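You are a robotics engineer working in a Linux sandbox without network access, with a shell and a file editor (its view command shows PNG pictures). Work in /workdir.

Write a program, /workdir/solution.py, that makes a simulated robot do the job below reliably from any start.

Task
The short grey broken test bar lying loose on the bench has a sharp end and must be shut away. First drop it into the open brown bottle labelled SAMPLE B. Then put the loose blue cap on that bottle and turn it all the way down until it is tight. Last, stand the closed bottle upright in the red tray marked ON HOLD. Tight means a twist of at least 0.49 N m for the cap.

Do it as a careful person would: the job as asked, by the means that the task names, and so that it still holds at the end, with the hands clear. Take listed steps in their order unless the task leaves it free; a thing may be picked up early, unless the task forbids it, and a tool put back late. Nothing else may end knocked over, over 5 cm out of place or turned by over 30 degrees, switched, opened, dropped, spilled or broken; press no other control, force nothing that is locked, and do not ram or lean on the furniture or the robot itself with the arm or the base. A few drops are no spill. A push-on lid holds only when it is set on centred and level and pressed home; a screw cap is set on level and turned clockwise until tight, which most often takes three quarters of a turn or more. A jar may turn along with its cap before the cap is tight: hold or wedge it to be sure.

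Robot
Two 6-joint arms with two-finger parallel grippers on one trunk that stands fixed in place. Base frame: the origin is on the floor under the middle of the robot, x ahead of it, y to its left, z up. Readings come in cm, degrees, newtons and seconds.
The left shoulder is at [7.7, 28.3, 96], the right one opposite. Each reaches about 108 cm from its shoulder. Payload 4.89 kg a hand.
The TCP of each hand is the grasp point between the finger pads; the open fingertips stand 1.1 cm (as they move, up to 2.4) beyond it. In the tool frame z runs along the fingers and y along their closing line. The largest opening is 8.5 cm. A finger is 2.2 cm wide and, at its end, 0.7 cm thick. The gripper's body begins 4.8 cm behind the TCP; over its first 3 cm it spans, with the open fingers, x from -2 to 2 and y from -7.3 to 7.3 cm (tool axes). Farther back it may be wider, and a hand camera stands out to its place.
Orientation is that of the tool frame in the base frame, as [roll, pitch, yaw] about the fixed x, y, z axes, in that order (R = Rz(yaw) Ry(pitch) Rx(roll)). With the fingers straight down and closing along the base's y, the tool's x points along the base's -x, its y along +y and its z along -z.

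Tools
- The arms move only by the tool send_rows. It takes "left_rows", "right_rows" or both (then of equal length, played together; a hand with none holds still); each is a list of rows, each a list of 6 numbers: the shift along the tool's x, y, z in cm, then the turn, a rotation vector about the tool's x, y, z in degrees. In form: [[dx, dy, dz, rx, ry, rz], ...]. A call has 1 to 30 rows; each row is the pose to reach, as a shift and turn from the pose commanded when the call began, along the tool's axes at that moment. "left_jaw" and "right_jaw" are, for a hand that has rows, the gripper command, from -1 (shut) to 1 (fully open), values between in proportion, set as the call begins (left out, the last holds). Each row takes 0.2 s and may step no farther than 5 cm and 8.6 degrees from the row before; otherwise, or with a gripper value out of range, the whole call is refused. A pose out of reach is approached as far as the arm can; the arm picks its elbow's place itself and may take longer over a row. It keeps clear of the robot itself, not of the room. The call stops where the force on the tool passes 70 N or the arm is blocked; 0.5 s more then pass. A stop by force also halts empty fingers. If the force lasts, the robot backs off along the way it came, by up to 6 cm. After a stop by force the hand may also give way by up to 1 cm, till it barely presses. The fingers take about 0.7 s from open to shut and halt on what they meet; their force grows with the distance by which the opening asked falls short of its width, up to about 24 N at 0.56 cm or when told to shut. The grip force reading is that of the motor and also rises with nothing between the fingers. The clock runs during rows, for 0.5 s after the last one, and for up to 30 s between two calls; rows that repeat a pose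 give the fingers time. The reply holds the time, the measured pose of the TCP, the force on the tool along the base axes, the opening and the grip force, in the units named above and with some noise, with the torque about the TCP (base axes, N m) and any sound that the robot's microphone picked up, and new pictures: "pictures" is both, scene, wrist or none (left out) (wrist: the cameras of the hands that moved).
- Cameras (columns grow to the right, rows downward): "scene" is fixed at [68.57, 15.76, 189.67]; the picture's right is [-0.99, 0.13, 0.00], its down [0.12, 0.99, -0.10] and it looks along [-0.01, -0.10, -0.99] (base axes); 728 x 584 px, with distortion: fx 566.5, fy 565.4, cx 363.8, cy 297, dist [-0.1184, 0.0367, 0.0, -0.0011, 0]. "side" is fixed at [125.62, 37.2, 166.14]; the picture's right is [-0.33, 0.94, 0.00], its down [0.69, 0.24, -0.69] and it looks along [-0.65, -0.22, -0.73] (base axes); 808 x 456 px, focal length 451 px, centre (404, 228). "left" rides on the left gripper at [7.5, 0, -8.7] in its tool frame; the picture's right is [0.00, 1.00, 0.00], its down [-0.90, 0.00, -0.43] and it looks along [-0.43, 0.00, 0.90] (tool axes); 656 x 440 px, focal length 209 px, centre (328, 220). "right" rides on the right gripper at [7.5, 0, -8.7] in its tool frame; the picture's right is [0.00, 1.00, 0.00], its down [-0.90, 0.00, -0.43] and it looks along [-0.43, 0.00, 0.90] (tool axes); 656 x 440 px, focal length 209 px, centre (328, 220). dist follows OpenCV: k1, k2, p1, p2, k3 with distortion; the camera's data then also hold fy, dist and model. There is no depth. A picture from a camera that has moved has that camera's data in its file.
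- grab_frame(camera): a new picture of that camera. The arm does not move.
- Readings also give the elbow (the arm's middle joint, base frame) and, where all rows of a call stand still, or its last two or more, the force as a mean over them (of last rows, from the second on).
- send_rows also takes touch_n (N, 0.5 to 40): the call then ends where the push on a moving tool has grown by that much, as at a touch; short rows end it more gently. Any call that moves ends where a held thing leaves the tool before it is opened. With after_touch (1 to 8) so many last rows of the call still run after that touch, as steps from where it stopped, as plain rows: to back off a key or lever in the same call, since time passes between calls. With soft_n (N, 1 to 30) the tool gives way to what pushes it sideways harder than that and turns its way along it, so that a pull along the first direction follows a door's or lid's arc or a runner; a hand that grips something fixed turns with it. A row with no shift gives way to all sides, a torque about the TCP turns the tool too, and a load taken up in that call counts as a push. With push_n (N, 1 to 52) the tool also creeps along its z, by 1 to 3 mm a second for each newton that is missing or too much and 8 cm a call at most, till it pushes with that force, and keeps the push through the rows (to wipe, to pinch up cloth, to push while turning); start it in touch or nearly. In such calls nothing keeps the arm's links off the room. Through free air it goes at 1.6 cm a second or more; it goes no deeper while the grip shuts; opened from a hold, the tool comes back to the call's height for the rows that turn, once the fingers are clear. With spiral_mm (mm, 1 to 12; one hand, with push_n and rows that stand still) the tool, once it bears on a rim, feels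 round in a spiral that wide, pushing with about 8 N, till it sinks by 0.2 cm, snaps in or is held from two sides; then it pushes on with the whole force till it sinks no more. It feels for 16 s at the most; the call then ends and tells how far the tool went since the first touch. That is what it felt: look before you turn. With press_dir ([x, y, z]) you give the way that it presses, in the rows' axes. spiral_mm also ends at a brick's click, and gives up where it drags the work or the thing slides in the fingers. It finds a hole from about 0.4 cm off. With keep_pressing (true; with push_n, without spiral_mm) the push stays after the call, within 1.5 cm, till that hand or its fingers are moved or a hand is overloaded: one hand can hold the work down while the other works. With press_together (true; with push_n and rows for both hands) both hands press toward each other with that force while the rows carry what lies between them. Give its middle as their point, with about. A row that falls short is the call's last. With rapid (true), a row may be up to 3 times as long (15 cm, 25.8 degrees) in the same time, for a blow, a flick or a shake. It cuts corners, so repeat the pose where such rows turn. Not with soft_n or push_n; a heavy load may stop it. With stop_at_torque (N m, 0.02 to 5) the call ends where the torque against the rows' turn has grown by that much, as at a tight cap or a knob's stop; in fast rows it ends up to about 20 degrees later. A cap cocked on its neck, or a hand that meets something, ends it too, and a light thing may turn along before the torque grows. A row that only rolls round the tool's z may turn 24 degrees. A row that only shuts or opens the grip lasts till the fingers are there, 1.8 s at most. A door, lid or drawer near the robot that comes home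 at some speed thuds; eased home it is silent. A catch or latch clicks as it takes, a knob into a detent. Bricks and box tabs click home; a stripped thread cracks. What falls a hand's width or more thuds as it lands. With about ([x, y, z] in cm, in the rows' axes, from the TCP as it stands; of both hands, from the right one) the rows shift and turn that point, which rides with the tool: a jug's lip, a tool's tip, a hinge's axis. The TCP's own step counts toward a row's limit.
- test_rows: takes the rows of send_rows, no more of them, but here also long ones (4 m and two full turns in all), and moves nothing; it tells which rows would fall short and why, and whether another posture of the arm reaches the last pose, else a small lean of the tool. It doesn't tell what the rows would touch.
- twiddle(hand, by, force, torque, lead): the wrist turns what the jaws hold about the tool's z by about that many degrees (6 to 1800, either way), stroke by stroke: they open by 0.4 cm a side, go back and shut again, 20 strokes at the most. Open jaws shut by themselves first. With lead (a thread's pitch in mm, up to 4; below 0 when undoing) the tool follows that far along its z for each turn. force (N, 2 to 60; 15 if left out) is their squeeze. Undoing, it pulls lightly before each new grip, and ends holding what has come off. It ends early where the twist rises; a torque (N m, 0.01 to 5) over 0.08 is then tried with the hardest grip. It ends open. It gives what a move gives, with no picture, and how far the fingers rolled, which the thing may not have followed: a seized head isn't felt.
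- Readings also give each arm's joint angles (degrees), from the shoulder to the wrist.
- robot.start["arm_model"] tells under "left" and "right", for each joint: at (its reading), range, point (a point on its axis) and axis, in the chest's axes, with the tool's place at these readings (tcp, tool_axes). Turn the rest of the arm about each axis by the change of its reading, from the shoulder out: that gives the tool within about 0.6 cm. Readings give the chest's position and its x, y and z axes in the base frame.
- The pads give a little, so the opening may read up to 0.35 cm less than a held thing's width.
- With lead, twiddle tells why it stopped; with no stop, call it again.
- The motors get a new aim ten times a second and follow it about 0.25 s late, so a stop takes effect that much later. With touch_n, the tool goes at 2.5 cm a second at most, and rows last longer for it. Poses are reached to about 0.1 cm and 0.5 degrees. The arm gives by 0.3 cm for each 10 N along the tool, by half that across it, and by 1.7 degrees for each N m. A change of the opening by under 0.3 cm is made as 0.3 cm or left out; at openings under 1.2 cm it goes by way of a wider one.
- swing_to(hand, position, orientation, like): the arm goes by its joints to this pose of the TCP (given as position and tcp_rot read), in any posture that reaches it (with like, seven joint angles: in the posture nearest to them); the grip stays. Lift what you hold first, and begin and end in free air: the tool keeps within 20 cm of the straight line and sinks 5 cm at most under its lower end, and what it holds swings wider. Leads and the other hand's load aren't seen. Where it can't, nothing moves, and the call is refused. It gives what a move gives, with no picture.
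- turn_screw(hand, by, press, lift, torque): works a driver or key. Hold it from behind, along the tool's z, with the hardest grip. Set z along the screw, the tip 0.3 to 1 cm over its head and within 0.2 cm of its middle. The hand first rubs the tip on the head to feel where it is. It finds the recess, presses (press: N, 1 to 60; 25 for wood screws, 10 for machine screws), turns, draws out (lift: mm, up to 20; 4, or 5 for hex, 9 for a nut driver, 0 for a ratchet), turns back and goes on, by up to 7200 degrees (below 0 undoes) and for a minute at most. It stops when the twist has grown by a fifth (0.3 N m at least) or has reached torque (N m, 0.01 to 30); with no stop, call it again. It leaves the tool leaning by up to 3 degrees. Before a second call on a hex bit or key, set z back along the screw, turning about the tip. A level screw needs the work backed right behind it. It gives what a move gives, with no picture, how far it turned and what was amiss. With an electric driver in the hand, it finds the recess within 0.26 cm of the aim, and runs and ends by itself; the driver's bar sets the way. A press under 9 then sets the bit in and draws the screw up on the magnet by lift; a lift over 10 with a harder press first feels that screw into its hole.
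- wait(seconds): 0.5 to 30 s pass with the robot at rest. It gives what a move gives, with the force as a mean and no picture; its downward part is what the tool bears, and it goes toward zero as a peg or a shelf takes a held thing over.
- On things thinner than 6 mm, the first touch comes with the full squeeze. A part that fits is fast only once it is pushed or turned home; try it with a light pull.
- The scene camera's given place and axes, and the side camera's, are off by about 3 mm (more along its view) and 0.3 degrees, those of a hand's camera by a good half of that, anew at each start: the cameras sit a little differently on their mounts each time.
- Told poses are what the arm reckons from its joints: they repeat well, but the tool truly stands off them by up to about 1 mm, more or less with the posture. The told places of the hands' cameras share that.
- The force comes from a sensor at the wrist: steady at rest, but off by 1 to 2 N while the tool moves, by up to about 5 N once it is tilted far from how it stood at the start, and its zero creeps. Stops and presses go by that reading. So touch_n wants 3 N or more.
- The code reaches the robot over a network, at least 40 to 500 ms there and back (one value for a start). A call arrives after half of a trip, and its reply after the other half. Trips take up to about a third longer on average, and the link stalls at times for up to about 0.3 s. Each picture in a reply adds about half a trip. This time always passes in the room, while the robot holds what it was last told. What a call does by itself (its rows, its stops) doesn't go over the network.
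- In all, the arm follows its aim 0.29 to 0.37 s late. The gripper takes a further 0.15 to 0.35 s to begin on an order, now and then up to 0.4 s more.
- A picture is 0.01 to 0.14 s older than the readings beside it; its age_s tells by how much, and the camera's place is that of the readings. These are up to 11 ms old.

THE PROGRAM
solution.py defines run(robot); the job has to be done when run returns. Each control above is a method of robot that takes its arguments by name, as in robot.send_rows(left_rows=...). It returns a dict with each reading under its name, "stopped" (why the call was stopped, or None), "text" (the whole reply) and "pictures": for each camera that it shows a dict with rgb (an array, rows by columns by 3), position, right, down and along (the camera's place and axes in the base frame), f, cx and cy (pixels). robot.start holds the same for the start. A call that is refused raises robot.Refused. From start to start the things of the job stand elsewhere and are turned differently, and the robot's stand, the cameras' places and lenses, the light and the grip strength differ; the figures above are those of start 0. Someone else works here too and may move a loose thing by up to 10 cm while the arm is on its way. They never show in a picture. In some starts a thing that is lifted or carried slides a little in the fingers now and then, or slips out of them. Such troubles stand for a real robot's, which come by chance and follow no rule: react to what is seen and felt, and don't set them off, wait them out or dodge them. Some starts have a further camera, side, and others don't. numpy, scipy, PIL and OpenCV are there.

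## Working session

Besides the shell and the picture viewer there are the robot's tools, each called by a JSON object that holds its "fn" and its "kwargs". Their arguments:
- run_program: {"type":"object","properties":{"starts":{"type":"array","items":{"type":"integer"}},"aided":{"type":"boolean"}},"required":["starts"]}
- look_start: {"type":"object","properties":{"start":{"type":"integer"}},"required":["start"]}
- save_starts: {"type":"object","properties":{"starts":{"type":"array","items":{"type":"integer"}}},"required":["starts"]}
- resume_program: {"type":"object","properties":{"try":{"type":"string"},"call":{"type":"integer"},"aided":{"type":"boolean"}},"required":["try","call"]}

Start 0 reads:
clock: 0.0
left_position: [45.02, 33.37, 118.03]
left_tcp_rot: [180.0, 0.0, 180.0]
left_contact_force: [0.0, 0.0, 0.0]
left_moment: [0.0, 0.0, 0.0]
left_gripper_width: 8.5
left_gripper_force: 0.1
left_joint angles: [-7.1, -15.2, 0.0, 97.6, 82.3, 90.0, -7.1]
left_elbow: [-5.01, 39.89, 137.02]
right_position: [45.36, -13.81, 123.45]
right_tcp_rot: [180.0, -0.1, -179.9]
right_contact_force: [0.0, 0.0, 0.0]
right_moment: [0.0, 0.0, 0.0]
right_gripper_width: 8.5
right_gripper_force: 0.0
right_joint angles: [19.5, -2.1, 0.0, 78.5, 76.3, 90.0, 19.4]
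right_elbow: [4.3, -41.91, 138.49]
chest position: [0.01, -0.01, 96.01]
chest axes: [[1.0, 0.0004, 0.0], [-0.0004, 1.0, 0.0], [0.0, 0.0, 1.0]]
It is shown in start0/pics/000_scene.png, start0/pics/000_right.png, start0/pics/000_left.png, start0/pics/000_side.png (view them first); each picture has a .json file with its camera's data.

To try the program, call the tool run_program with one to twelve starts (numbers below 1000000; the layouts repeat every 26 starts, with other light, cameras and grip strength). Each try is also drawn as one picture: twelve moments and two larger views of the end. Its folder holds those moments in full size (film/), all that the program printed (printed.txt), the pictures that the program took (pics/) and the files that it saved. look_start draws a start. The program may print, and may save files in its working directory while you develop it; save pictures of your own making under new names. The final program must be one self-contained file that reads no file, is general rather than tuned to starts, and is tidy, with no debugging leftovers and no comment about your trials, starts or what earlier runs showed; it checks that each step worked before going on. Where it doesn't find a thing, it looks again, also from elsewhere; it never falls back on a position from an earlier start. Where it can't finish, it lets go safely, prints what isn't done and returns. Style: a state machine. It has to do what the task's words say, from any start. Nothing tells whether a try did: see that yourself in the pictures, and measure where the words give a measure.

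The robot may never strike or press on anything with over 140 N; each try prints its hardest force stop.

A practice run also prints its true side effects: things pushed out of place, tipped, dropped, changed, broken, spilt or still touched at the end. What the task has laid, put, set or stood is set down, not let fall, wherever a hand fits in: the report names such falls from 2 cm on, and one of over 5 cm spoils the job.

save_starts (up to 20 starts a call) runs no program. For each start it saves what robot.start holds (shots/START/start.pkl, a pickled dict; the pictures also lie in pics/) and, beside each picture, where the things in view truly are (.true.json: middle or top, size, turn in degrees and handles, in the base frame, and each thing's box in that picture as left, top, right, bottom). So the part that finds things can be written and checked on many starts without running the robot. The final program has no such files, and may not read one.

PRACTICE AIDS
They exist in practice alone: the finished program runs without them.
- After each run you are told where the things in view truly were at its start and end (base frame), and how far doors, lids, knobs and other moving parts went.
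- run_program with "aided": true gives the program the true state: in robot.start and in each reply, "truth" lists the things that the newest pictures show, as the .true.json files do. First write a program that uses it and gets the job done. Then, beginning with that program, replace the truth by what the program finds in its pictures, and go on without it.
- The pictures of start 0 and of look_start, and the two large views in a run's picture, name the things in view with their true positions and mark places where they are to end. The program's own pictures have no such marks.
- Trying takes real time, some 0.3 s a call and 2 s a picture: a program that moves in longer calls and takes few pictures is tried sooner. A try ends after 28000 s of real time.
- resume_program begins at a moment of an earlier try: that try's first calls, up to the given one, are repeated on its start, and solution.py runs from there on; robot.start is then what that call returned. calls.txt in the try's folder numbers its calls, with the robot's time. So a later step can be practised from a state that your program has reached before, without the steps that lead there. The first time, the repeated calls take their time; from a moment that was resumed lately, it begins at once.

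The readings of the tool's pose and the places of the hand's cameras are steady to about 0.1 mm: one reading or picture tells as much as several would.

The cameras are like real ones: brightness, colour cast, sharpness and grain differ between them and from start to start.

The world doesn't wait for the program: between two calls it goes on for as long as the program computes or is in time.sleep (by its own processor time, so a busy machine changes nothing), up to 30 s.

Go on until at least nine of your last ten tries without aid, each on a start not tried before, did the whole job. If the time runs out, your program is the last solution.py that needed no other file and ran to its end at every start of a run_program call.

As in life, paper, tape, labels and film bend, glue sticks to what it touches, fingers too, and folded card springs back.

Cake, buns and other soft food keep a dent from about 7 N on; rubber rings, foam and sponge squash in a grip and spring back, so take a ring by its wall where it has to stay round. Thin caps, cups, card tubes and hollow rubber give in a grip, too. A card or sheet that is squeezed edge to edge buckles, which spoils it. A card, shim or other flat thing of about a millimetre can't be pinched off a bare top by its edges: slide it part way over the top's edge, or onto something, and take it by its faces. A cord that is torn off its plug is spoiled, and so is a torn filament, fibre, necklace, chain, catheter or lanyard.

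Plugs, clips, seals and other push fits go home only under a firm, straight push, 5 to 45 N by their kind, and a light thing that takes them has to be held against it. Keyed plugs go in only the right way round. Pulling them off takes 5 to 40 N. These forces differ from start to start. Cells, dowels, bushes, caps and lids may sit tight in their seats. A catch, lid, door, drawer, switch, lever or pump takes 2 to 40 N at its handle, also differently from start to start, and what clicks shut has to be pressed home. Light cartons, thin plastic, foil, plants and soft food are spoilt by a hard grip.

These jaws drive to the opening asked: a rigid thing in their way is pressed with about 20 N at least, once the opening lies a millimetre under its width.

```bash
cd /workdir; ls -laR . | head -50; for f in start0/pics/*.json; do echo $f; cat $f; echo; done; nproc; free -g; python3 -c "import cv2, scipy, numpy; print(cv2.__version__, scipy.__version__, numpy.__version__)"
```

```text
.:
total 16
drwxr-xr-x  4 agent agent 4096 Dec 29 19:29 .
drwxr-xr-x 22 root  root  4096 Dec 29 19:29 ..
drwxr-xr-x  2 agent agent 4096 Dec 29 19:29 pics
drwxr-xr-x  3 agent agent 4096 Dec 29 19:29 start0

./pics:
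total 8
drwxr-xr-x 2 agent agent 4096 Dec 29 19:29 .
drwxr-xr-x 4 agent agent 4096 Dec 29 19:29 ..

./start0:
total 12
drwxr-xr-x 3 agent agent 4096 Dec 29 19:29 .
drwxr-xr-x 4 agent agent 4096 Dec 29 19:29 ..
drwxr-xr-x 2 agent agent 4096 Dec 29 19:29 pics

./start0/pics:
total 1720
drwxr-xr-x 2 agent agent   4096 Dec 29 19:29 .
drwxr-xr-x 3 agent agent   4096 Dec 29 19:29 ..
-rw-r--r-- 1 agent agent    189 Jan  1  1970 000_left.json
-rw-r--r-- 1 agent agent 312048 Jan  1  1970 000_left.png
-rw-r--r-- 1 agent agent    194 Jan  1  1970 000_right.json
-rw-r--r-- 1 agent agent 364644 Jan  1  1970 000_right.png
-rw-r--r-- 1 agent agent    271 Jan  1  1970 000_scene.json
-rw-r--r-- 1 agent agent 595520 Jan  1  1970 000_scene.png
-rw-r--r-- 1 agent agent    196 Jan  1  1970 000_side.json
-rw-r--r-- 1 agent agent 450591 Jan  1  1970 000_side.png
start0/pics/000_left.json
{"position": [37.45, 33.38, 126.75], "right": [-0.0012, 1.0, 0.0011], "down": [0.9028, 0.0006, 0.43], "along": [0.43, 0.0014, -0.9028], "f": 208.8, "cx": 328.0, "cy": 220.0, "age_s": 0.051}
start0/pics/000_right.json
{"position": [38.01, -13.95, 132.22], "right": [-0.002, 1.0, -0.0002], "down": [0.9036, 0.0019, 0.4285], "along": [0.4285, 0.0008, -0.9036], "f": 208.8, "cx": 328.0, "cy": 220.0, "age_s": 0.023}
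start0/pics/000_scene.json
{"position": [68.57, 15.76, 189.67], "right": [-0.9921, 0.1253, 0.0], "down": [0.1247, 0.9871, -0.1002], "along": [-0.0126, -0.0994, -0.995], "f": 566.5, "cx": 363.8, "cy": 297.0, "fy": 565.4, "dist": [-0.1184, 0.0367, 0.0, -0.0011, 0], "model": "radial", "age_s": 0.044}
start0/pics/000_side.json
{"position": [125.62, 37.2, 166.14], "right": [-0.3273, 0.9449, 0.0], "down": [0.6866, 0.2378, -0.6871], "along": [-0.6492, -0.2249, -0.7266], "f": 451.1, "cx": 404.0, "cy": 228.0, "age_s": 0.031}
2
               total        used        free      shared  buff/cache   available
Mem:               3           0           3           0           0           3
Swap:              0           0           0
4.12.0 1.16.1 2.3.5
```

View /workdir/start0/pics/000_scene.png

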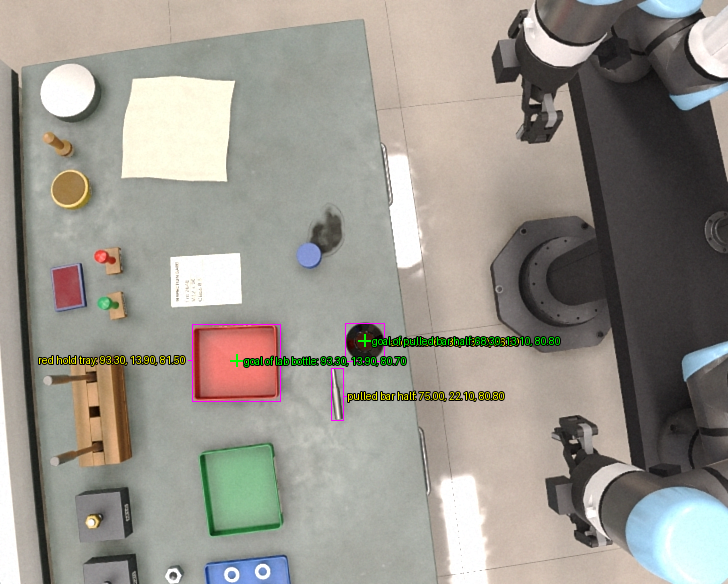

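View /workdir/start0/pics/000_right.png

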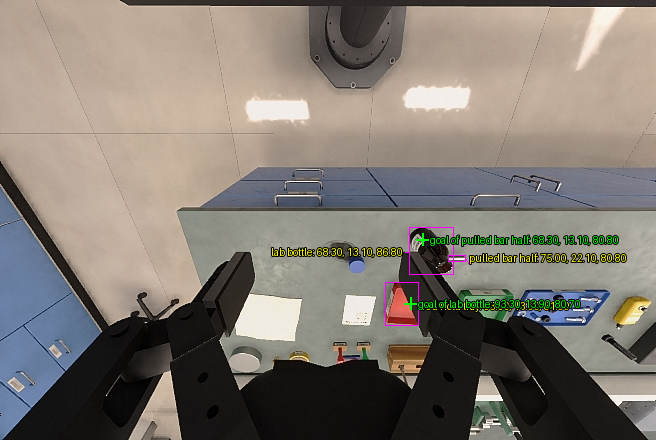

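View /workdir/start0/pics/000_left.png

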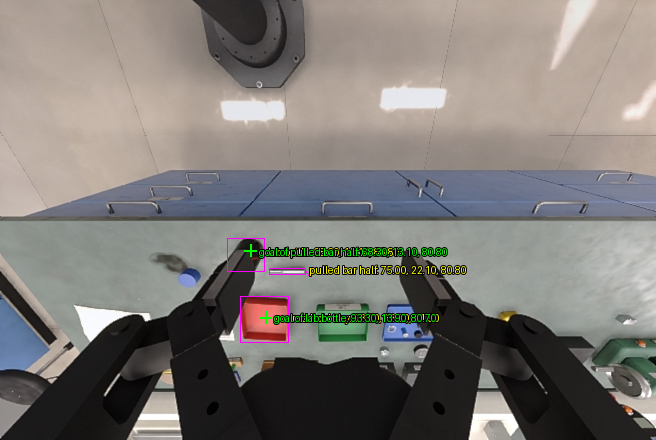

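View /workdir/start0/pics/000_side.png

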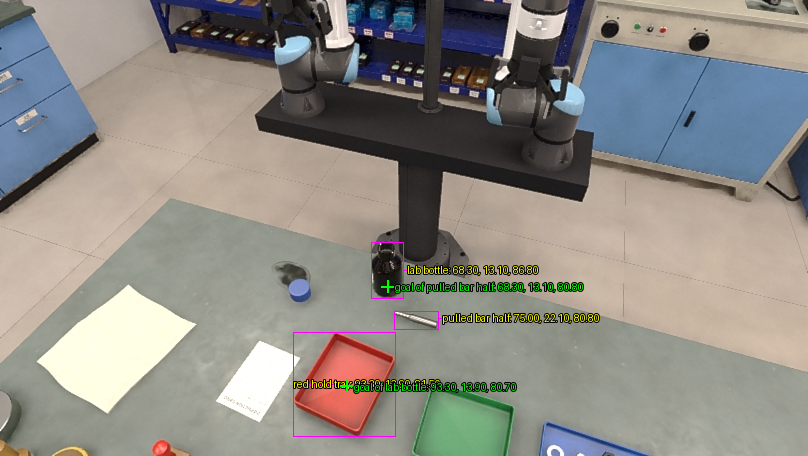

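{"fn": "save_starts", "kwargs": {"starts": [0,1,2,3,4,5,6,7,8,9,10,11,12,13,14,15,16,17,18,19]}}

```text
shots/0: start.pkl, pics/000_scene.true.json, pics/000_right.true.json, pics/000_left.true.json, pics/000_side.true.json
shots/1: start.pkl, pics/000_scene.true.json, pics/000_right.true.json, pics/000_left.true.json, pics/000_side.true.json
shots/2: start.pkl, pics/000_scene.true.json, pics/000_right.true.json, pics/000_left.true.json, pics/000_side.true.json
shots/3: start.pkl, pics/000_scene.true.json, pics/000_right.true.json, pics/000_left.true.json, pics/000_side.true.json
shots/4: start.pkl, pics/000_scene.true.json, pics/000_right.true.json, pics/000_left.true.json, pics/000_side.true.json
shots/5: start.pkl, pics/000_scene.true.json, pics/000_right.true.json, pics/000_left.true.json, pics/000_side.true.json
shots/6: start.pkl, pics/000_scene.true.json, pics/000_right.true.json, pics/000_left.true.json, pics/000_side.true.json
shots/7: start.pkl, pics/000_scene.true.json, pics/000_right.true.json, pics/000_left.true.json, pics/000_side.true.json
shots/8: start.pkl, pics/000_scene.true.json, pics/000_right.true.json, pics/000_left.true.json, pics/000_side.true.json
shots/9: start.pkl, pics/000_scene.true.json, pics/000_right.true.json, pics/000_left.true.json, pics/000_side.true.json
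shots/10: start.pkl, pics/000_scene.true.json, pics/000_right.true.json, pics/000_left.true.json, pics/000_side.true.json
shots/11: start.pkl, pics/000_scene.true.json, pics/000_right.true.json, pics/000_left.true.json, pics/000_side.true.json
shots/12: start.pkl, pics/000_scene.true.json, pics/000_right.true.json, pics/000_left.true.json, pics/000_side.true.json
shots/13: start.pkl, pics/000_scene.true.json, pics/000_right.true.json, pics/000_left.true.json, pics/000_side.true.json
shots/14: start.pkl, pics/000_scene.true.json, pics/000_right.true.json, pics/000_left.true.json, pics/000_side.true.json
shots/15: start.pkl, pics/000_scene.true.json, pics/000_right.true.json, pics/000_left.true.json, pics/000_side.true.json
shots/16: start.pkl, pics/000_scene.true.json, pics/000_right.true.json, pics/000_left.true.json, pics/000_side.true.json
shots/17: start.pkl, pics/000_scene.true.json, pics/000_right.true.json, pics/000_left.true.json, pics/000_side.true.json
shots/18: start.pkl, pics/000_scene.true.json, pics/000_right.true.json, pics/000_left.true.json, pics/000_side.true.json
shots/19: start.pkl, pics/000_scene.true.json, pics/000_right.true.json, pics/000_left.true.json, pics/000_side.true.json
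```

```bash
cd /workdir; ls -R shots/0 shots/1; cat shots/0/pics/000_scene.true.json; echo; cat shots/0/pics/000_side.true.json; echo; python3 -c "
import pickle
d=pickle.load(open('shots/0/start.pkl','rb'))
for k,v in d.items():
    if k=='pictures':
        for c,p in v.items(): print(c,{kk:(vv if kk!='rgb' else vv.shape) for kk,vv in p.items()})
    else: print(k,repr(v))
"
```

```text
shots/0:
pics
start.pkl

shots/0/pics:
000_left.json
000_left.png
000_left.true.json
000_right.json
000_right.png
000_right.true.json
000_scene.json
000_scene.png
000_scene.true.json
000_side.json
000_side.png
000_side.true.json

shots/1:
pics
start.pkl

shots/1/pics:
000_left.json
000_left.png
000_left.true.json
000_right.json
000_right.png
000_right.true.json
000_scene.json
000_scene.png
000_scene.true.json
000_side.json
000_side.png
000_side.true.json
{"time_s": 0.0, "things": [{"name": "pulled bar half", "centre": [75.0, 22.1, 80.8], "size": [1.5, 1.5, 9.9], "yaw": 90.0, "tilt": 90, "foot_top_z": [80.0, 81.5], "box": [331, 368, 343, 420]}, {"name": "lab bottle", "centre": [68.3, 13.1, 86.8], "size": [7.0, 7.0, 13.6], "yaw": -1.0, "tilt": 0, "foot_top_z": [80.0, 93.6], "box": [345, 323, 384, 361]}, {"name": "red hold tray", "centre": [93.3, 13.9, 81.5], "size": [16.0, 14.0, 3.0], "yaw": -5.0, "tilt": 0, "foot_top_z": [80.0, 83.0], "box": [192, 324, 280, 401]}]}
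{"time_s": 0.0, "things": [{"name": "pulled bar half", "centre": [75.0, 22.1, 80.8], "size": [1.5, 1.5, 9.9], "yaw": 90.0, "tilt": 90, "foot_top_z": [80.0, 81.5], "box": [394, 311, 438, 329]}, {"name": "lab bottle", "centre": [68.3, 13.1, 86.8], "size": [7.0, 7.0, 13.6], "yaw": -1.0, "tilt": 0, "foot_top_z": [80.0, 93.6], "box": [371, 242, 403, 298]}, {"name": "red hold tray", "centre": [93.3, 13.9, 81.5], "size": [16.0, 14.0, 3.0], "yaw": -5.0, "tilt": 0, "foot_top_z": [80.0, 83.0], "box": [293, 332, 395, 436]}]}
stopped None
text 'clock: 0.0\nleft_position: [45.02, 33.37, 118.03]\nleft_tcp_rot: [180.0, 0.0, 180.0]\nleft_contact_force: [0.0, 0.0, 0.0]\nleft_moment: [0.0, 0.0, 0.0]\nleft_gripper_width: 8.5\nleft_gripper_force: 0.1\nleft_joint angles: [-7.1, -15.2, 0.0, 97.6, 82.3, 90.0, -7.1]\nleft_elbow: [-5.01, 39.89, 137.02]\nright_position: [45.36, -13.81, 123.45]\nright_tcp_rot: [180.0, -0.1, -179.9]\nright_contact_force: [0.0, 0.0, 0.0]\nright_moment: [0.0, 0.0, 0.0]\nright_gripper_width: 8.5\nright_gripper_force: 0.0\nright_joint angles: [19.5, -2.1, 0.0, 78.5, 76.3, 90.0, 19.4]\nright_elbow: [4.3, -41.91, 138.49]\nchest position: [0.01, -0.01, 96.01]\nchest axes: [[1.0, 0.0004, 0.0], [-0.0004, 1.0, 0.0], [0.0, 0.0, 1.0]]'
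clock 0.0
left_position [45.02, 33.37, 118.03]
left_tcp_rot [180.0, 0.0, 180.0]
left_contact_force [0.0, 0.0, 0.0]
left_moment [0.0, 0.0, 0.0]
left_gripper_width 8.5
left_gripper_force 0.1
left_joint angles [-7.1, -15.2, 0.0, 97.6, 82.3, 90.0, -7.1]
left_elbow [-5.01, 39.89, 137.02]
right_position [45.36, -13.81, 123.45]
right_tcp_rot [180.0, -0.1, -179.9]
right_contact_force [0.0, 0.0, 0.0]
right_moment [0.0, 0.0, 0.0]
right_gripper_width 8.5
right_gripper_force 0.0
right_joint angles [19.5, -2.1, 0.0, 78.5, 76.3, 90.0, 19.4]
right_elbow [4.3, -41.91, 138.49]
chest position [0.01, -0.01, 96.01]
chest axes [[1.0, 0.0004, 0.0], [-0.0004, 1.0, 0.0], [0.0, 0.0, 1.0]]
scene {'position': array([ 68.57,  15.76, 189.67]), 'right': array([-0.9921,  0.1253,  0.    ]), 'down': array([ 0.1247,  0.9871, -0.1002]), 'along': array([-0.0126, -0.0994, -0.995 ]), 'f': 566.5, 'cx': 363.8, 'cy': 297.0, 'fy': 565.4, 'dist': array([-0.1184,  0.0367,  0.    , -0.0011,  0.    ]), 'model': 'radial', 'age_s': 0.044, 'rgb': (584, 728, 3)}
right {'position': array([ 38.01, -13.95, 132.22]), 'right': array([-2.e-03,  1.e+00, -2.e-04]), 'down': array([0.9036, 0.0019, 0.4285]), 'along': array([ 4.285e-01,  8.000e-04, -9.036e-01]), 'f': 208.8, 'cx': 328.0, 'cy': 220.0, 'age_s': 0.023, 'rgb': (440, 656, 3)}
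left {'position': array([ 37.45,  33.38, 126.75]), 'right': array([-0.0012,  1.    ,  0.0011]), 'down': array([9.028e-01, 6.000e-04, 4.300e-01]), 'along': array([ 0.43  ,  0.0014, -0.9028]), 'f': 208.8, 'cx': 328.0, 'cy': 220.0, 'age_s': 0.051, 'rgb': (440, 656, 3)}
side {'position': array([125.62,  37.2 , 166.14]), 'right': array([-0.3273,  0.9449,  0.    ]), 'down': array([ 0.6866,  0.2378, -0.6871]), 'along': array([-0.6492, -0.2249, -0.7266]), 'f': 451.1, 'cx': 404.0, 'cy': 228.0, 'age_s': 0.031, 'rgb': (456, 808, 3)}
arm_model {'left': {'at': [-7.09, -15.24, 0.0, 97.56, 82.3, 90.03, -7.07], 'range': [[-170.0, 170.0], [-95.0, 112.0], [0.0, 0.0], [2.0, 164.0], [-66.0, 273.0], [-170.0, 170.0], [-175.0, 175.0]], 'point': [[6.0, 42.0, 0.0], [7.7, 28.31, 0.0], [7.7, 28.31, 0.0], [-5.0, 39.93, 41.01], [33.55, 44.72, 46.24], [35.12, 32.12, 46.24], [45.04, 33.36, 36.24]], 'axis': [[0.0, 0.0, -1.0], [-0.1234, 0.9924, 0.0], [0.0, 0.0, 0.0], [-0.1234, 0.9924, 0.0], [0.1234, -0.9924, 0.0], [0.9924, 0.1234, -0.0004], [0.0004, -0.0004, 1.0]], 'slides': [False, False, False, False, False, False, False], 'tcp': [45.03, 33.36, 22.04], 'tool_axes': [[-1.0, -0.0004, 0.0004], [-0.0004, 1.0, 0.0004], [-0.0004, 0.0004, -1.0]]}, 'right': {'at': [19.51, -2.11, 0.0, 78.54, 76.3, 89.99, 19.43], 'range': [[-170.0, 170.0], [-95.0, 112.0], [0.0, 0.0], [2.0, 164.0], [-66.0, 273.0], [-170.0, 170.0], [-175.0, 175.0]], 'point': [[6.0, -42.0, 0.0], [1.39, -28.99, 0.0], [1.39, -28.99, 0.0], [4.29, -41.86, 42.47], [40.21, -29.14, 51.67], [35.97, -17.17, 51.67], [45.37, -13.84, 41.65]], 'axis': [[0.0, 0.0, 1.0], [-0.3339, 0.9426, 0.0], [0.0, 0.0, 0.0], [-0.3339, 0.9426, 0.0], [0.3339, -0.9426, 0.0], [-0.9426, -0.3339, 0.0021], [-0.002, -0.0006, -1.0]], 'slides': [False, False, False, False, False, False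, False], 'tcp': [45.34, -13.84, 27.45], 'tool_axes': [[-1.0, -0.0012, 0.002], [-0.0012, 1.0, -0.0006], [-0.002, -0.0006, -1.0]]}}
```

{"fn": "save_starts", "kwargs": {"starts": [20,21,22,23,24,25,26,27,28,29,30,31,32,33,34,35,36,37,38,39]}}

```text
shots/20: start.pkl, pics/000_scene.true.json, pics/000_right.true.json, pics/000_left.true.json, pics/000_side.true.json
shots/21: start.pkl, pics/000_scene.true.json, pics/000_right.true.json, pics/000_left.true.json, pics/000_side.true.json
shots/22: start.pkl, pics/000_scene.true.json, pics/000_right.true.json, pics/000_left.true.json, pics/000_side.true.json
shots/23: start.pkl, pics/000_scene.true.json, pics/000_right.true.json, pics/000_left.true.json, pics/000_side.true.json
shots/24: start.pkl, pics/000_scene.true.json, pics/000_right.true.json, pics/000_left.true.json, pics/000_side.true.json
shots/25: start.pkl, pics/000_scene.true.json, pics/000_right.true.json, pics/000_left.true.json, pics/000_side.true.json
shots/26: start.pkl, pics/000_scene.true.json, pics/000_right.true.json, pics/000_left.true.json, pics/000_side.true.json
shots/27: start.pkl, pics/000_scene.true.json, pics/000_right.true.json, pics/000_left.true.json, pics/000_side.true.json
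shots/28: start.pkl, pics/000_scene.true.json, pics/000_right.true.json, pics/000_left.true.json, pics/000_side.true.json
shots/29: start.pkl, pics/000_scene.true.json, pics/000_right.true.json, pics/000_left.true.json, pics/000_side.true.json
shots/30: start.pkl, pics/000_scene.true.json, pics/000_right.true.json, pics/000_left.true.json, pics/000_side.true.json
shots/31: start.pkl, pics/000_scene.true.json, pics/000_right.true.json, pics/000_left.true.json, pics/000_side.true.json
shots/32: start.pkl, pics/000_scene.true.json, pics/000_right.true.json, pics/000_left.true.json, pics/000_side.true.json
shots/33: start.pkl, pics/000_scene.true.json, pics/000_right.true.json, pics/000_left.true.json, pics/000_side.true.json
shots/34: start.pkl, pics/000_scene.true.json, pics/000_right.true.json, pics/000_left.true.json, pics/000_side.true.json
shots/35: start.pkl, pics/000_scene.true.json, pics/000_right.true.json, pics/000_left.true.json, pics/000_side.true.json
shots/36: start.pkl, pics/000_scene.true.json, pics/000_right.true.json, pics/000_left.true.json, pics/000_side.true.json
shots/37: start.pkl, pics/000_scene.true.json, pics/000_right.true.json, pics/000_left.true.json, pics/000_side.true.json
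shots/38: start.pkl, pics/000_scene.true.json, pics/000_right.true.json, pics/000_left.true.json, pics/000_side.true.json
shots/39: start.pkl, pics/000_scene.true.json, pics/000_right.true.json, pics/000_left.true.json, pics/000_side.true.json
```

```bash
cd /workdir; cat > ana.py <<'E'
import pickle, json, glob, numpy as np
for s in range(40):
    try: d=pickle.load(open(f'shots/{s}/start.pkl','rb'))
    except: continue
    th={}
    for f in glob.glob(f'shots/{s}/pics/*.true.json'):
        for t in json.load(open(f))['things']: th[t['name']]=t
    print(s, list(d['pictures']), d['pictures']['scene']['position'], d['pictures']['scene']['rgb'].shape, d['pictures']['scene']['f'], d['pictures']['left']['rgb'].shape, d['pictures']['left']['f'], d['left_position'], d['right_position'], d['chest position'])
    for n,t in th.items(): print('    ',n,t['centre'],t['size'],t['yaw'],t['tilt'],t['foot_top_z'])
E
python3 ana.py
```

```text
0 ['scene', 'right', 'left', 'side'] [ 68.57  15.76 189.67] (584, 728, 3) 566.5 (440, 656, 3) 208.8 [45.02, 33.37, 118.03] [45.36, -13.81, 123.45] [0.01, -0.01, 96.01]
     pulled bar half [75.0, 22.1, 80.8] [1.5, 1.5, 9.9] 90.0 90 [80.0, 81.5]
     lab bottle [68.3, 13.1, 86.8] [7.0, 7.0, 13.6] -1.0 0 [80.0, 93.6]
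     red hold tray [93.3, 13.9, 81.5] [16.0, 14.0, 3.0] -5.0 0 [80.0, 83.0]
1 ['scene', 'right', 'left', 'side'] [ 79.91  42.41 191.76] (584, 728, 3) 651.2 (440, 656, 3) 208.8 [43.97, 34.78, 125.28] [38.41, -5.61, 124.96] [-0.02, -0.01, 96.0]
     pulled bar half [75.0, 22.0, 80.8] [1.5, 1.5, 9.9] 90.0 90 [80.0, 81.5]
     lab bottle [66.7, 25.9, 86.8] [7.0, 7.0, 13.6] 53.0 0 [80.0, 93.6]
     red hold tray [104.1, 14.1, 81.5] [16.0, 14.0, 3.0] 105.0 0 [80.0, 83.0]
2 ['scene', 'right', 'left', 'side'] [ 99.54  -6.98 181.52] (584, 728, 3) 476.8 (440, 656, 3) 208.8 [48.97, 27.16, 122.8] [45.49, -13.51, 121.92] [-0.01, -0.0, 95.99]
     pulled bar half [75.0, 17.0, 80.8] [1.5, 1.5, 9.9] 90.0 90 [80.0, 81.5]
     lab bottle [68.2, 13.5, 86.8] [7.0, 7.0, 13.6] 179.0 0 [80.0, 93.6]
     red hold tray [92.0, 7.5, 81.5] [16.0, 14.0, 3.0] -116.0 0 [80.0, 83.0]
3 ['scene', 'right', 'left', 'side'] [ 87.25  28.1  189.42] (584, 728, 3) 635.6 (440, 656, 3) 208.8 [47.49, 29.79, 124.05] [53.38, -17.16, 118.28] [0.0, 0.0, 96.0]
     pulled bar half [75.0, 22.0, 80.8] [1.5, 1.5, 9.9] 90.0 90 [80.0, 81.5]
     lab bottle [79.0, 7.6, 86.8] [7.0, 7.0, 13.6] 7.0 0 [80.0, 93.6]
     red hold tray [99.2, 12.4, 81.5] [16.0, 14.0, 3.0] -26.0 0 [80.0, 83.0]
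4 ['scene', 'right', 'left', 'side'] [ 69.22  10.8  187.13] (584, 728, 3) 603.5 (440, 656, 3) 208.8 [51.23, 22.83, 118.65] [44.77, -15.69, 123.71] [0.01, -0.01, 96.01]
     pulled bar half [75.0, 17.0, 80.8] [1.5, 1.5, 9.9] 90.0 90 [80.0, 81.5]
     lab bottle [64.2, 5.8, 86.8] [7.0, 7.0, 13.6] -41.0 0 [80.0, 93.6]
     red hold tray [95.3, 10.6, 81.5] [16.0, 14.0, 3.0] 73.0 0 [80.0, 83.0]
5 ['scene', 'right', 'left', 'side'] [ 78.76  16.23 194.28] (584, 728, 3) 481.0 (440, 656, 3) 208.8 [56.33, 33.29, 116.96] [44.85, -15.42, 123.32] [-0.02, -0.0, 95.99]
     pulled bar half [75.0, 22.0, 80.8] [1.5, 1.5, 9.9] 90.0 90 [80.0, 81.5]
     lab bottle [88.1, -3.9, 86.8] [7.0, 7.0, 13.6] -1.0 0 [80.0, 93.6]
     red hold tray [101.3, 16.4, 81.5] [16.0, 14.0, 3.0] 41.0 0 [80.0, 83.0]
6 ['scene', 'right', 'left', 'side'] [ 94.51   1.65 188.31] (584, 728, 3) 528.7 (440, 656, 3) 208.8 [54.38, 34.29, 116.36] [46.34, -10.11, 116.15] [-0.0, -0.01, 95.99]
     pulled bar half [75.0, 22.0, 80.8] [1.5, 1.5, 9.9] 90.0 90 [80.0, 81.5]
     lab bottle [74.4, 3.4, 86.8] [7.0, 7.0, 13.6] 8.0 0 [80.0, 93.6]
     red hold tray [102.4, 17.7, 81.5] [16.0, 14.0, 3.0] 163.0 0 [80.0, 83.0]
7 ['scene', 'right', 'left', 'side'] [ 89.27  11.89 190.83] (584, 728, 3) 545.6 (440, 656, 3) 208.8 [44.52, 16.36, 125.38] [53.62, -16.3, 118.46] [-0.01, -0.01, 96.03]
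     pulled bar half [75.0, 12.0, 80.8] [1.5, 1.5, 9.9] 90.0 90 [80.0, 81.5]
     lab bottle [72.5, 1.2, 86.8] [7.0, 7.0, 13.6] 170.0 0 [80.0, 93.6]
     red hold tray [102.5, 4.5, 81.5] [16.0, 14.0, 3.0] 152.0 0 [80.0, 83.0]
     cap [77.0, -15.0, 81.3] [4.7, 4.7, 2.6] 90.0 0 [80.0, 82.6]
8 ['scene', 'right', 'left', 'side'] [ 73.59 -11.52 185.  ] (584, 728, 3) 651.4 (440, 656, 3) 208.8 [45.23, 14.38, 119.04] [53.14, -17.69, 116.1] [0.01, 0.01, 96.01]
     pulled bar half [75.0, 17.0, 80.8] [1.5, 1.5, 9.9] 90.0 90 [80.0, 81.5]
     lab bottle [64.2, -6.5, 86.8] [7.0, 7.0, 13.6] -132.0 0 [80.0, 93.6]
     red hold tray [91.8, 6.0, 81.5] [16.0, 14.0, 3.0] -75.0 0 [80.0, 83.0]
     cap [77.0, -10.0, 81.3] [4.7, 4.7, 2.6] 90.0 0 [80.0, 82.6]
9 ['scene', 'right', 'left', 'side'] [ 79.26  -2.21 187.89] (584, 728, 3) 510.5 (440, 656, 3) 208.8 [50.01, 25.27, 122.73] [52.79, -18.68, 115.34] [-0.0, 0.02, 96.0]
     pulled bar half [75.0, 22.0, 80.8] [1.5, 1.5, 9.9] 90.0 90 [80.0, 81.5]
     lab bottle [71.0, 7.9, 86.8] [7.0, 7.0, 13.6] 80.0 0 [80.0, 93.6]
     red hold tray [98.8, 12.2, 81.5] [16.0, 14.0, 3.0] 164.0 0 [80.0, 83.0]
     cap [77.0, -5.0, 81.3] [4.7, 4.7, 2.6] 90.0 0 [80.0, 82.6]
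10 ['scene', 'right', 'left', 'side'] [102.53   8.26 177.67] (584, 728, 3) 506.8 (440, 656, 3) 208.8 [52.77, 30.45, 119.55] [53.14, -17.81, 117.03] [0.01, -0.01, 96.0]
     pulled bar half [75.0, 22.0, 80.8] [1.5, 1.5, 9.9] 90.0 90 [80.0, 81.5]
     lab bottle [66.6, 0.7, 86.8] [7.0, 7.0, 13.6] 55.0 0 [80.0, 93.6]
     red hold tray [90.9, 11.8, 81.5] [16.0, 14.0, 3.0] -79.0 0 [80.0, 83.0]
     cap [77.0, -5.0, 81.3] [4.7, 4.7, 2.6] 90.0 0 [80.0, 82.6]
11 ['scene', 'right', 'left', 'side'] [ 73.48 -27.07 180.95] (584, 728, 3) 638.6 (440, 656, 3) 208.8 [53.75, 15.97, 116.97] [51.91, -21.27, 119.86] [0.0, -0.0, 96.0]
     pulled bar half [80.0, 17.0, 80.8] [1.5, 1.5, 9.9] 90.0 90 [80.0, 81.5]
     lab bottle [71.6, -10.0, 86.8] [7.0, 7.0, 13.6] 69.0 0 [80.0, 93.6]
     red hold tray [99.3, 9.4, 81.5] [16.0, 14.0, 3.0] -78.0 0 [80.0, 83.0]
12 ['scene', 'right', 'left', 'side'] [ 99.69  -8.09 181.53] (584, 728, 3) 552.7 (440, 656, 3) 208.8 [49.02, 27.13, 119.84] [45.64, -12.8, 122.58] [-0.0, -0.02, 95.99]
     pulled bar half [75.0, 22.1, 80.8] [1.5, 1.5, 9.9] 90.0 90 [80.0, 81.5]
     lab bottle [84.9, -1.5, 86.8] [7.0, 7.0, 13.6] 99.0 0 [80.0, 93.6]
     red hold tray [90.5, 17.9, 81.5] [16.0, 14.0, 3.0] -16.0 0 [80.0, 83.0]
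13 ['scene', 'right', 'left', 'side'] [ 77.4  -27.78 216.65] (584, 728, 3) 703.9 (440, 656, 3) 208.8 [51.98, 21.06, 115.54] [56.58, -25.57, 117.16] [0.0, 0.01, 96.0]
     pulled bar half [75.0, 17.0, 80.8] [1.5, 1.5, 9.9] 90.0 90 [80.0, 81.5]
     lab bottle [65.9, -10.3, 86.8] [7.0, 7.0, 13.6] 42.0 0 [80.0, 93.6]
     red hold tray [90.9, 9.9, 81.5] [16.0, 14.0, 3.0] -5.0 0 [80.0, 83.0]
     cap [77.0, -10.0, 81.3] [4.7, 4.7, 2.6] 90.0 0 [80.0, 82.6]
14 ['scene', 'right', 'left', 'side'] [ 89.04  -8.23 188.55] (584, 728, 3) 502.6 (440, 656, 3) 208.8 [54.49, 12.84, 114.7] [60.32, -37.58, 116.96] [0.01, 0.02, 96.0]
     pulled bar half [75.0, 12.1, 80.8] [1.5, 1.5, 9.9] 90.0 90 [80.0, 81.5]
     lab bottle [85.6, -17.5, 86.8] [7.0, 7.0, 13.6] 37.0 0 [80.0, 93.6]
     red hold tray [104.3, 2.1, 81.5] [16.0, 14.0, 3.0] -100.0 0 [80.0, 83.0]
15 ['scene', 'right', 'left', 'side'] [ 62.51  -6.14 187.8 ] (584, 728, 3) 482.1 (440, 656, 3) 208.8 [44.29, 16.94, 121.61] [50.18, -25.01, 123.45] [0.0, -0.0, 96.0]
     pulled bar half [75.0, 17.0, 80.8] [1.5, 1.5, 9.9] 90.0 90 [80.0, 81.5]
     lab bottle [67.6, -17.2, 86.8] [7.0, 7.0, 13.6] 97.0 0 [80.0, 93.6]
     red hold tray [100.1, 6.1, 81.5] [16.0, 14.0, 3.0] 86.0 0 [80.0, 83.0]
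16 ['scene', 'right', 'left', 'side'] [ 94.22 -24.76 184.06] (584, 728, 3) 587.6 (440, 656, 3) 208.8 [45.5, 13.37, 118.24] [49.85, -25.45, 123.73] [-0.01, -0.02, 95.99]
     pulled bar half [80.0, 17.0, 80.8] [1.5, 1.5, 9.9] 90.0 90 [80.0, 81.5]
     lab bottle [84.7, -18.0, 86.8] [7.0, 7.0, 13.6] -176.0 0 [80.0, 93.6]
     red hold tray [97.0, 11.0, 81.5] [16.0, 14.0, 3.0] 166.0 0 [80.0, 83.0]
17 ['scene', 'right', 'left', 'side'] [ 84.04  13.46 193.77] (584, 728, 3) 432.1 (440, 656, 3) 208.8 [56.23, 31.34, 115.81] [45.07, -14.88, 122.69] [0.02, -0.01, 95.99]
     pulled bar half [75.0, 22.0, 80.8] [1.5, 1.5, 9.9] 90.0 90 [80.0, 81.5]
     lab bottle [68.5, -1.8, 86.8] [7.0, 7.0, 13.6] 14.0 0 [80.0, 93.6]
     red hold tray [105.1, 14.2, 81.5] [16.0, 14.0, 3.0] 15.0 0 [80.0, 83.0]
18 ['scene', 'right', 'left', 'side'] [ 75.31   9.24 185.  ] (584, 728, 3) 495.3 (440, 656, 3) 208.8 [52.52, 19.83, 116.37] [51.86, -21.3, 120.71] [-0.0, 0.01, 96.01]
     pulled bar half [75.0, 17.0, 80.8] [1.5, 1.5, 9.9] 90.0 90 [80.0, 81.5]
     lab bottle [64.3, -6.8, 86.8] [7.0, 7.0, 13.6] 109.0 0 [80.0, 93.6]
     red hold tray [91.9, 12.3, 81.5] [16.0, 14.0, 3.0] -80.0 0 [80.0, 83.0]
19 ['scene', 'right', 'left', 'side'] [ 95.61  -3.02 189.6 ] (584, 728, 3) 509.0 (440, 656, 3) 208.8 [45.16, 14.49, 119.11] [48.81, -27.54, 118.54] [-0.01, 0.01, 96.01]
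     pulled bar half [75.0, 12.0, 80.8] [1.5, 1.5, 9.9] 90.0 90 [80.0, 81.5]
     lab bottle [86.1, -20.7, 86.8] [7.0, 7.0, 13.6] -93.0 0 [80.0, 93.6]
     red hold tray [103.5, 6.0, 81.5] [16.0, 14.0, 3.0] 24.0 0 [80.0, 83.0]
20 ['scene', 'right', 'left', 'side'] [ 84.73  -5.83 193.1 ] (584, 728, 3) 523.7 (440, 656, 3) 208.8 [44.42, 16.61, 121.69] [42.95, -20.09, 125.2] [-0.02, 0.01, 96.0]
     pulled bar half [75.0, 17.1, 80.8] [1.5, 1.5, 9.9] 90.0 90 [80.0, 81.5]
     lab bottle [77.6, -17.6, 86.8] [7.0, 7.0, 13.6] 10.0 0 [80.0, 93.6]
     red hold tray [100.1, 10.9, 81.5] [16.0, 14.0, 3.0] 138.0 0 [80.0, 83.0]
21 ['scene', 'right', 'left', 'side'] [ 54.28   2.82 187.58] (584, 728, 3) 607.0 (440, 656, 3) 208.8 [49.41, 35.46, 121.26] [54.17, -14.48, 116.26] [0.02, -0.02, 95.98]
     pulled bar half [80.0, 22.0, 80.8] [1.5, 1.5, 9.9] 90.0 90 [80.0, 81.5]
     lab bottle [72.6, 9.9, 86.8] [7.0, 7.0, 13.6] 9.0 0 [80.0, 93.6]
     red hold tray [100.7, 12.5, 81.5] [16.0, 14.0, 3.0] -47.0 0 [80.0, 83.1]
22 ['scene', 'right', 'left', 'side'] [ 90.32 -18.31 188.41] (584, 728, 3) 502.1 (440, 656, 3) 208.8 [37.09, 11.48, 125.17] [49.93, -25.42, 122.43] [0.01, 0.0, 96.01]
     pulled bar half [80.0, 12.0, 80.8] [1.5, 1.5, 9.9] 90.0 90 [80.0, 81.5]
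     lab bottle [91.3, -16.7, 86.8] [7.0, 7.0, 13.6] -80.0 0 [80.0, 93.6]
     red hold tray [95.0, -1.0, 81.5] [16.0, 14.0, 3.0] -163.0 0 [80.0, 83.1]
23 ['scene', 'right', 'left', 'side'] [ 79.5    3.15 188.73] (584, 728, 3) 521.4 (440, 656, 3) 208.8 [51.19, 22.82, 122.54] [44.71, -15.85, 122.7] [-0.01, 0.02, 96.0]
     pulled bar half [75.0, 22.0, 80.8] [1.5, 1.5, 9.9] 90.0 90 [80.0, 81.5]
     lab bottle [72.5, -12.8, 86.8] [7.0, 7.0, 13.6] -13.0 0 [80.0, 93.6]
     red hold tray [93.1, 18.2, 81.5] [16.0, 14.0, 3.0] -103.0 0 [80.0, 83.0]
24 ['scene', 'right', 'left', 'side'] [ 95.97   5.1  185.7 ] (584, 728, 3) 534.8 (440, 656, 3) 208.8 [50.4, 24.55, 118.27] [53.67, -16.12, 117.67] [0.01, 0.0, 96.0]
     pulled bar half [80.0, 22.0, 80.8] [1.5, 1.5, 9.9] 90.0 90 [80.0, 81.5]
     lab bottle [76.7, 9.8, 86.8] [7.0, 7.0, 13.6] -45.0 0 [80.0, 93.6]
     red hold tray [99.9, 13.6, 81.5] [16.0, 14.0, 3.0] 148.0 0 [80.0, 83.0]
25 ['scene', 'right', 'left', 'side'] [ 74.27  -1.36 190.28] (584, 728, 3) 651.5 (440, 656, 3) 208.8 [62.34, 35.85, 115.4] [45.42, -13.75, 122.09] [0.01, 0.0, 95.99]
     pulled bar half [75.0, 12.0, 80.8] [1.5, 1.5, 9.9] 90.0 90 [80.0, 81.5]
     lab bottle [68.9, 19.5, 86.8] [7.0, 7.0, 13.6] -100.0 0 [80.0, 93.6]
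     red hold tray [96.2, 6.1, 81.5] [16.0, 14.0, 3.0] -17.0 0 [80.0, 83.0]
26 ['scene', 'right', 'left', 'side'] [ 69.18  34.58 186.43] (584, 728, 3) 701.9 (440, 656, 3) 208.8 [48.27, 28.52, 124.83] [38.37, -5.65, 123.04] [0.01, -0.02, 96.01]
     pulled bar half [75.0, 22.0, 80.8] [1.5, 1.5, 9.9] 90.0 90 [80.0, 81.5]
     lab bottle [68.3, 13.1, 86.8] [7.0, 7.0, 13.6] -1.0 0 [80.0, 93.6]
     red hold tray [93.3, 13.9, 81.5] [16.0, 14.0, 3.0] -5.0 0 [80.0, 83.0]
27 ['scene', 'right', 'left', 'side'] [ 79.56  40.44 184.64] (584, 728, 3) 644.8 (440, 656, 3) 208.8 [48.14, 28.75, 121.74] [46.35, -10.04, 118.7] [0.01, -0.01, 96.01]
     pulled bar half [75.0, 22.0, 80.8] [1.5, 1.5, 9.9] 90.0 90 [80.0, 81.5]
     lab bottle [66.7, 25.9, 86.8] [7.0, 7.0, 13.6] 53.0 0 [80.0, 93.6]
     red hold tray [104.1, 14.1, 81.5] [16.0, 14.0, 3.0] 105.0 0 [80.0, 83.0]
28 ['scene', 'right', 'left', 'side'] [ 70.07  -1.12 185.54] (584, 728, 3) 666.8 (440, 656, 3) 208.8 [61.75, 35.29, 115.53] [52.6, -19.41, 119.07] [0.01, -0.01, 96.0]
     pulled bar half [75.0, 17.0, 80.8] [1.5, 1.5, 9.9] 90.0 90 [80.0, 81.5]
     lab bottle [68.2, 13.5, 86.8] [7.0, 7.0, 13.6] 179.0 0 [80.0, 93.6]
     red hold tray [92.0, 7.5, 81.5] [16.0, 14.0, 3.0] -116.0 0 [80.0, 83.0]
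29 ['scene', 'right', 'left', 'side'] [ 98.41   8.03 186.94] (584, 728, 3) 502.3 (440, 656, 3) 208.8 [49.85, 25.6, 122.44] [45.56, -13.31, 119.18] [0.0, -0.0, 96.02]
     pulled bar half [75.0, 22.0, 80.8] [1.5, 1.5, 9.9] 90.0 90 [80.0, 81.5]
     lab bottle [79.0, 7.6, 86.8] [7.0, 7.0, 13.6] 7.0 0 [80.0, 93.6]
     red hold tray [99.2, 12.4, 81.5] [16.0, 14.0, 3.0] -26.0 0 [80.0, 83.0]
30 ['scene', 'right', 'left', 'side'] [ 50.33  -7.62 188.57] (584, 728, 3) 661.2 (440, 656, 3) 208.8 [50.9, 23.39, 121.72] [37.17, -11.14, 125.01] [0.0, 0.0, 96.01]
     pulled bar half [75.0, 17.0, 80.8] [1.5, 1.5, 9.9] 90.0 90 [80.0, 81.5]
     lab bottle [64.2, 5.8, 86.8] [7.0, 7.0, 13.6] -41.0 0 [80.0, 93.6]
     red hold tray [95.3, 10.6, 81.5] [16.0, 14.0, 3.0] 73.0 0 [80.0, 83.0]
31 ['scene', 'right', 'left', 'side'] [ 80.55  -5.21 189.79] (584, 728, 3) 518.2 (440, 656, 3) 208.8 [44.29, 16.96, 121.55] [50.4, -24.53, 118.66] [-0.01, 0.01, 95.99]
     pulled bar half [75.0, 22.0, 80.8] [1.5, 1.5, 9.9] 90.0 90 [80.0, 81.5]
     lab bottle [88.1, -3.9, 86.8] [7.0, 7.0, 13.6] -1.0 0 [80.0, 93.6]
     red hold tray [101.3, 16.4, 81.5] [16.0, 14.0, 3.0] 41.0 0 [80.0, 83.0]
32 ['scene', 'right', 'left', 'side'] [ 58.61  -7.33 193.55] (584, 728, 3) 703.9 (440, 656, 3) 208.8 [41.8, 22.32, 125.02] [37.01, -11.66, 125.37] [0.01, 0.0, 95.99]
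     pulled bar half [75.0, 22.0, 80.8] [1.5, 1.5, 9.9] 90.0 90 [80.0, 81.5]
     lab bottle [74.4, 3.4, 86.8] [7.0, 7.0, 13.6] 8.0 0 [80.0, 93.6]
     red hold tray [102.4, 17.7, 81.5] [16.0, 14.0, 3.0] 163.0 0 [80.0, 83.0]
33 ['scene', 'right', 'left', 'side'] [ 69.6  -27.62 222.87] (584, 728, 3) 703.9 (440, 656, 3) 208.8 [52.45, 19.68, 116.68] [44.32, -16.94, 122.04] [-0.02, 0.0, 96.01]
     pulled bar half [75.0, 12.0, 80.8] [1.5, 1.5, 9.9] 90.0 90 [80.0, 81.5]
     lab bottle [72.5, 1.2, 86.8] [7.0, 7.0, 13.6] 170.0 0 [80.0, 93.6]
     red hold tray [102.5, 4.5, 81.5] [16.0, 14.0, 3.0] 152.0 0 [80.0, 83.0]
34 ['scene', 'right', 'left', 'side'] [ 62.07 -13.52 184.37] (584, 728, 3) 671.0 (440, 656, 3) 208.8 [55.81, 22.98, 118.92] [52.41, -19.97, 120.12] [0.02, 0.0, 96.01]
     pulled bar half [75.0, 17.0, 80.8] [1.5, 1.5, 9.9] 90.0 90 [80.0, 81.5]
     lab bottle [64.2, -6.5, 86.8] [7.0, 7.0, 13.6] -132.0 0 [80.0, 93.6]
     red hold tray [91.8, 6.0, 81.5] [16.0, 14.0, 3.0] -75.0 0 [80.0, 83.0]
35 ['scene', 'right', 'left', 'side'] [ 57.67  -1.99 183.47] (584, 728, 3) 651.4 (440, 656, 3) 208.8 [54.43, 29.12, 117.73] [52.77, -18.73, 117.7] [0.01, -0.0, 95.99]
     pulled bar half [75.0, 22.0, 80.8] [1.5, 1.5, 9.9] 90.0 90 [80.0, 81.5]
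     lab bottle [71.0, 7.9, 86.8] [7.0, 7.0, 13.6] 80.0 0 [80.0, 93.6]
     red hold tray [98.8, 12.2, 81.5] [16.0, 14.0, 3.0] 164.0 0 [80.0, 83.0]
36 ['scene', 'right', 'left', 'side'] [ 86.39  -0.95 182.49] (584, 728, 3) 530.8 (440, 656, 3) 208.8 [61.45, 28.6, 115.16] [53.26, -17.48, 118.55] [0.01, 0.01, 95.99]
     pulled bar half [75.0, 22.0, 80.8] [1.5, 1.5, 9.9] 90.0 90 [80.0, 81.5]
     lab bottle [66.6, 0.7, 86.8] [7.0, 7.0, 13.6] 55.0 0 [80.0, 93.6]
     red hold tray [90.9, 11.8, 81.5] [16.0, 14.0, 3.0] -79.0 0 [80.0, 83.0]
37 ['scene', 'right', 'left', 'side'] [ 48.44  -8.97 219.1 ] (584, 728, 3) 703.9 (440, 656, 3) 208.8 [50.28, 24.82, 116.19] [51.34, -22.49, 121.62] [0.01, 0.0, 96.0]
     pulled bar half [80.0, 17.0, 80.8] [1.5, 1.5, 9.9] 90.0 90 [80.0, 81.5]
     lab bottle [71.6, -10.0, 86.8] [7.0, 7.0, 13.6] 69.0 0 [80.0, 93.6]
     red hold tray [99.3, 9.4, 81.5] [16.0, 14.0, 3.0] -78.0 0 [80.0, 83.0]
38 ['scene', 'right', 'left', 'side'] [ 81.41 -19.02 183.88] (584, 728, 3) 703.9 (440, 656, 3) 208.8 [56.4, 24.93, 116.4] [44.64, -16.05, 121.28] [-0.0, -0.01, 95.99]
     pulled bar half [75.0, 22.0, 80.8] [1.5, 1.5, 9.9] 90.0 90 [80.0, 81.5]
     lab bottle [84.9, -1.5, 86.8] [7.0, 7.0, 13.6] 99.0 0 [80.0, 93.6]
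     red hold tray [90.5, 17.9, 81.5] [16.0, 14.0, 3.0] -16.0 0 [80.0, 83.0]
39 ['scene', 'right', 'left', 'side'] [ 79.55   0.39 186.1 ] (584, 728, 3) 499.2 (440, 656, 3) 208.8 [37.24, 10.82, 124.63] [44.87, -15.33, 124.34] [0.01, -0.01, 95.98]
     pulled bar half [75.0, 17.1, 80.8] [1.5, 1.5, 9.9] 90.0 90 [80.0, 81.5]
     lab bottle [65.9, -10.3, 86.8] [7.0, 7.0, 13.6] 43.0 0 [80.0, 93.6]
     red hold tray [90.9, 9.9, 81.5] [16.0, 14.0, 3.0] -5.0 0 [80.0, 83.0]
```

```bash
cd /workdir; cat > mont.py <<'E'
import sys, cv2, numpy as np
def mont(files, out, cols=3, scale=1.0, labels=None):
    ims=[cv2.imread(f) if isinstance(f,str) else f for f in files]
    h=max(i.shape[0] for i in ims); w=max(i.shape[1] for i in ims)
    rows=(len(ims)+cols-1)//cols
    M=np.zeros((rows*h,cols*w,3),np.uint8)
    for k,i in enumerate(ims):
        i=i.copy()
        if labels: cv2.putText(i,str(labels[k]),(5,22),0,0.7,(0,255,255),2)
        M[k//cols*h:k//cols*h+i.shape[0],k%cols*w:k%cols*w+i.shape[1]]=i
    if scale!=1: M=cv2.resize(M,None,fx=scale,fy=scale,interpolation=cv2.INTER_AREA if scale<1 else cv2.INTER_CUBIC)
    cv2.imwrite(out,M)
E
mkdir -p v; python3 -c "
from mont import *
for k in range(3):
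    r=list(range(k*9,k*9+9))
    mont([f'shots/{s}/pics/000_scene.png' for s in r],f'v/m{k}.png',3,0.85,r)
"
```

```text
(no output)
```

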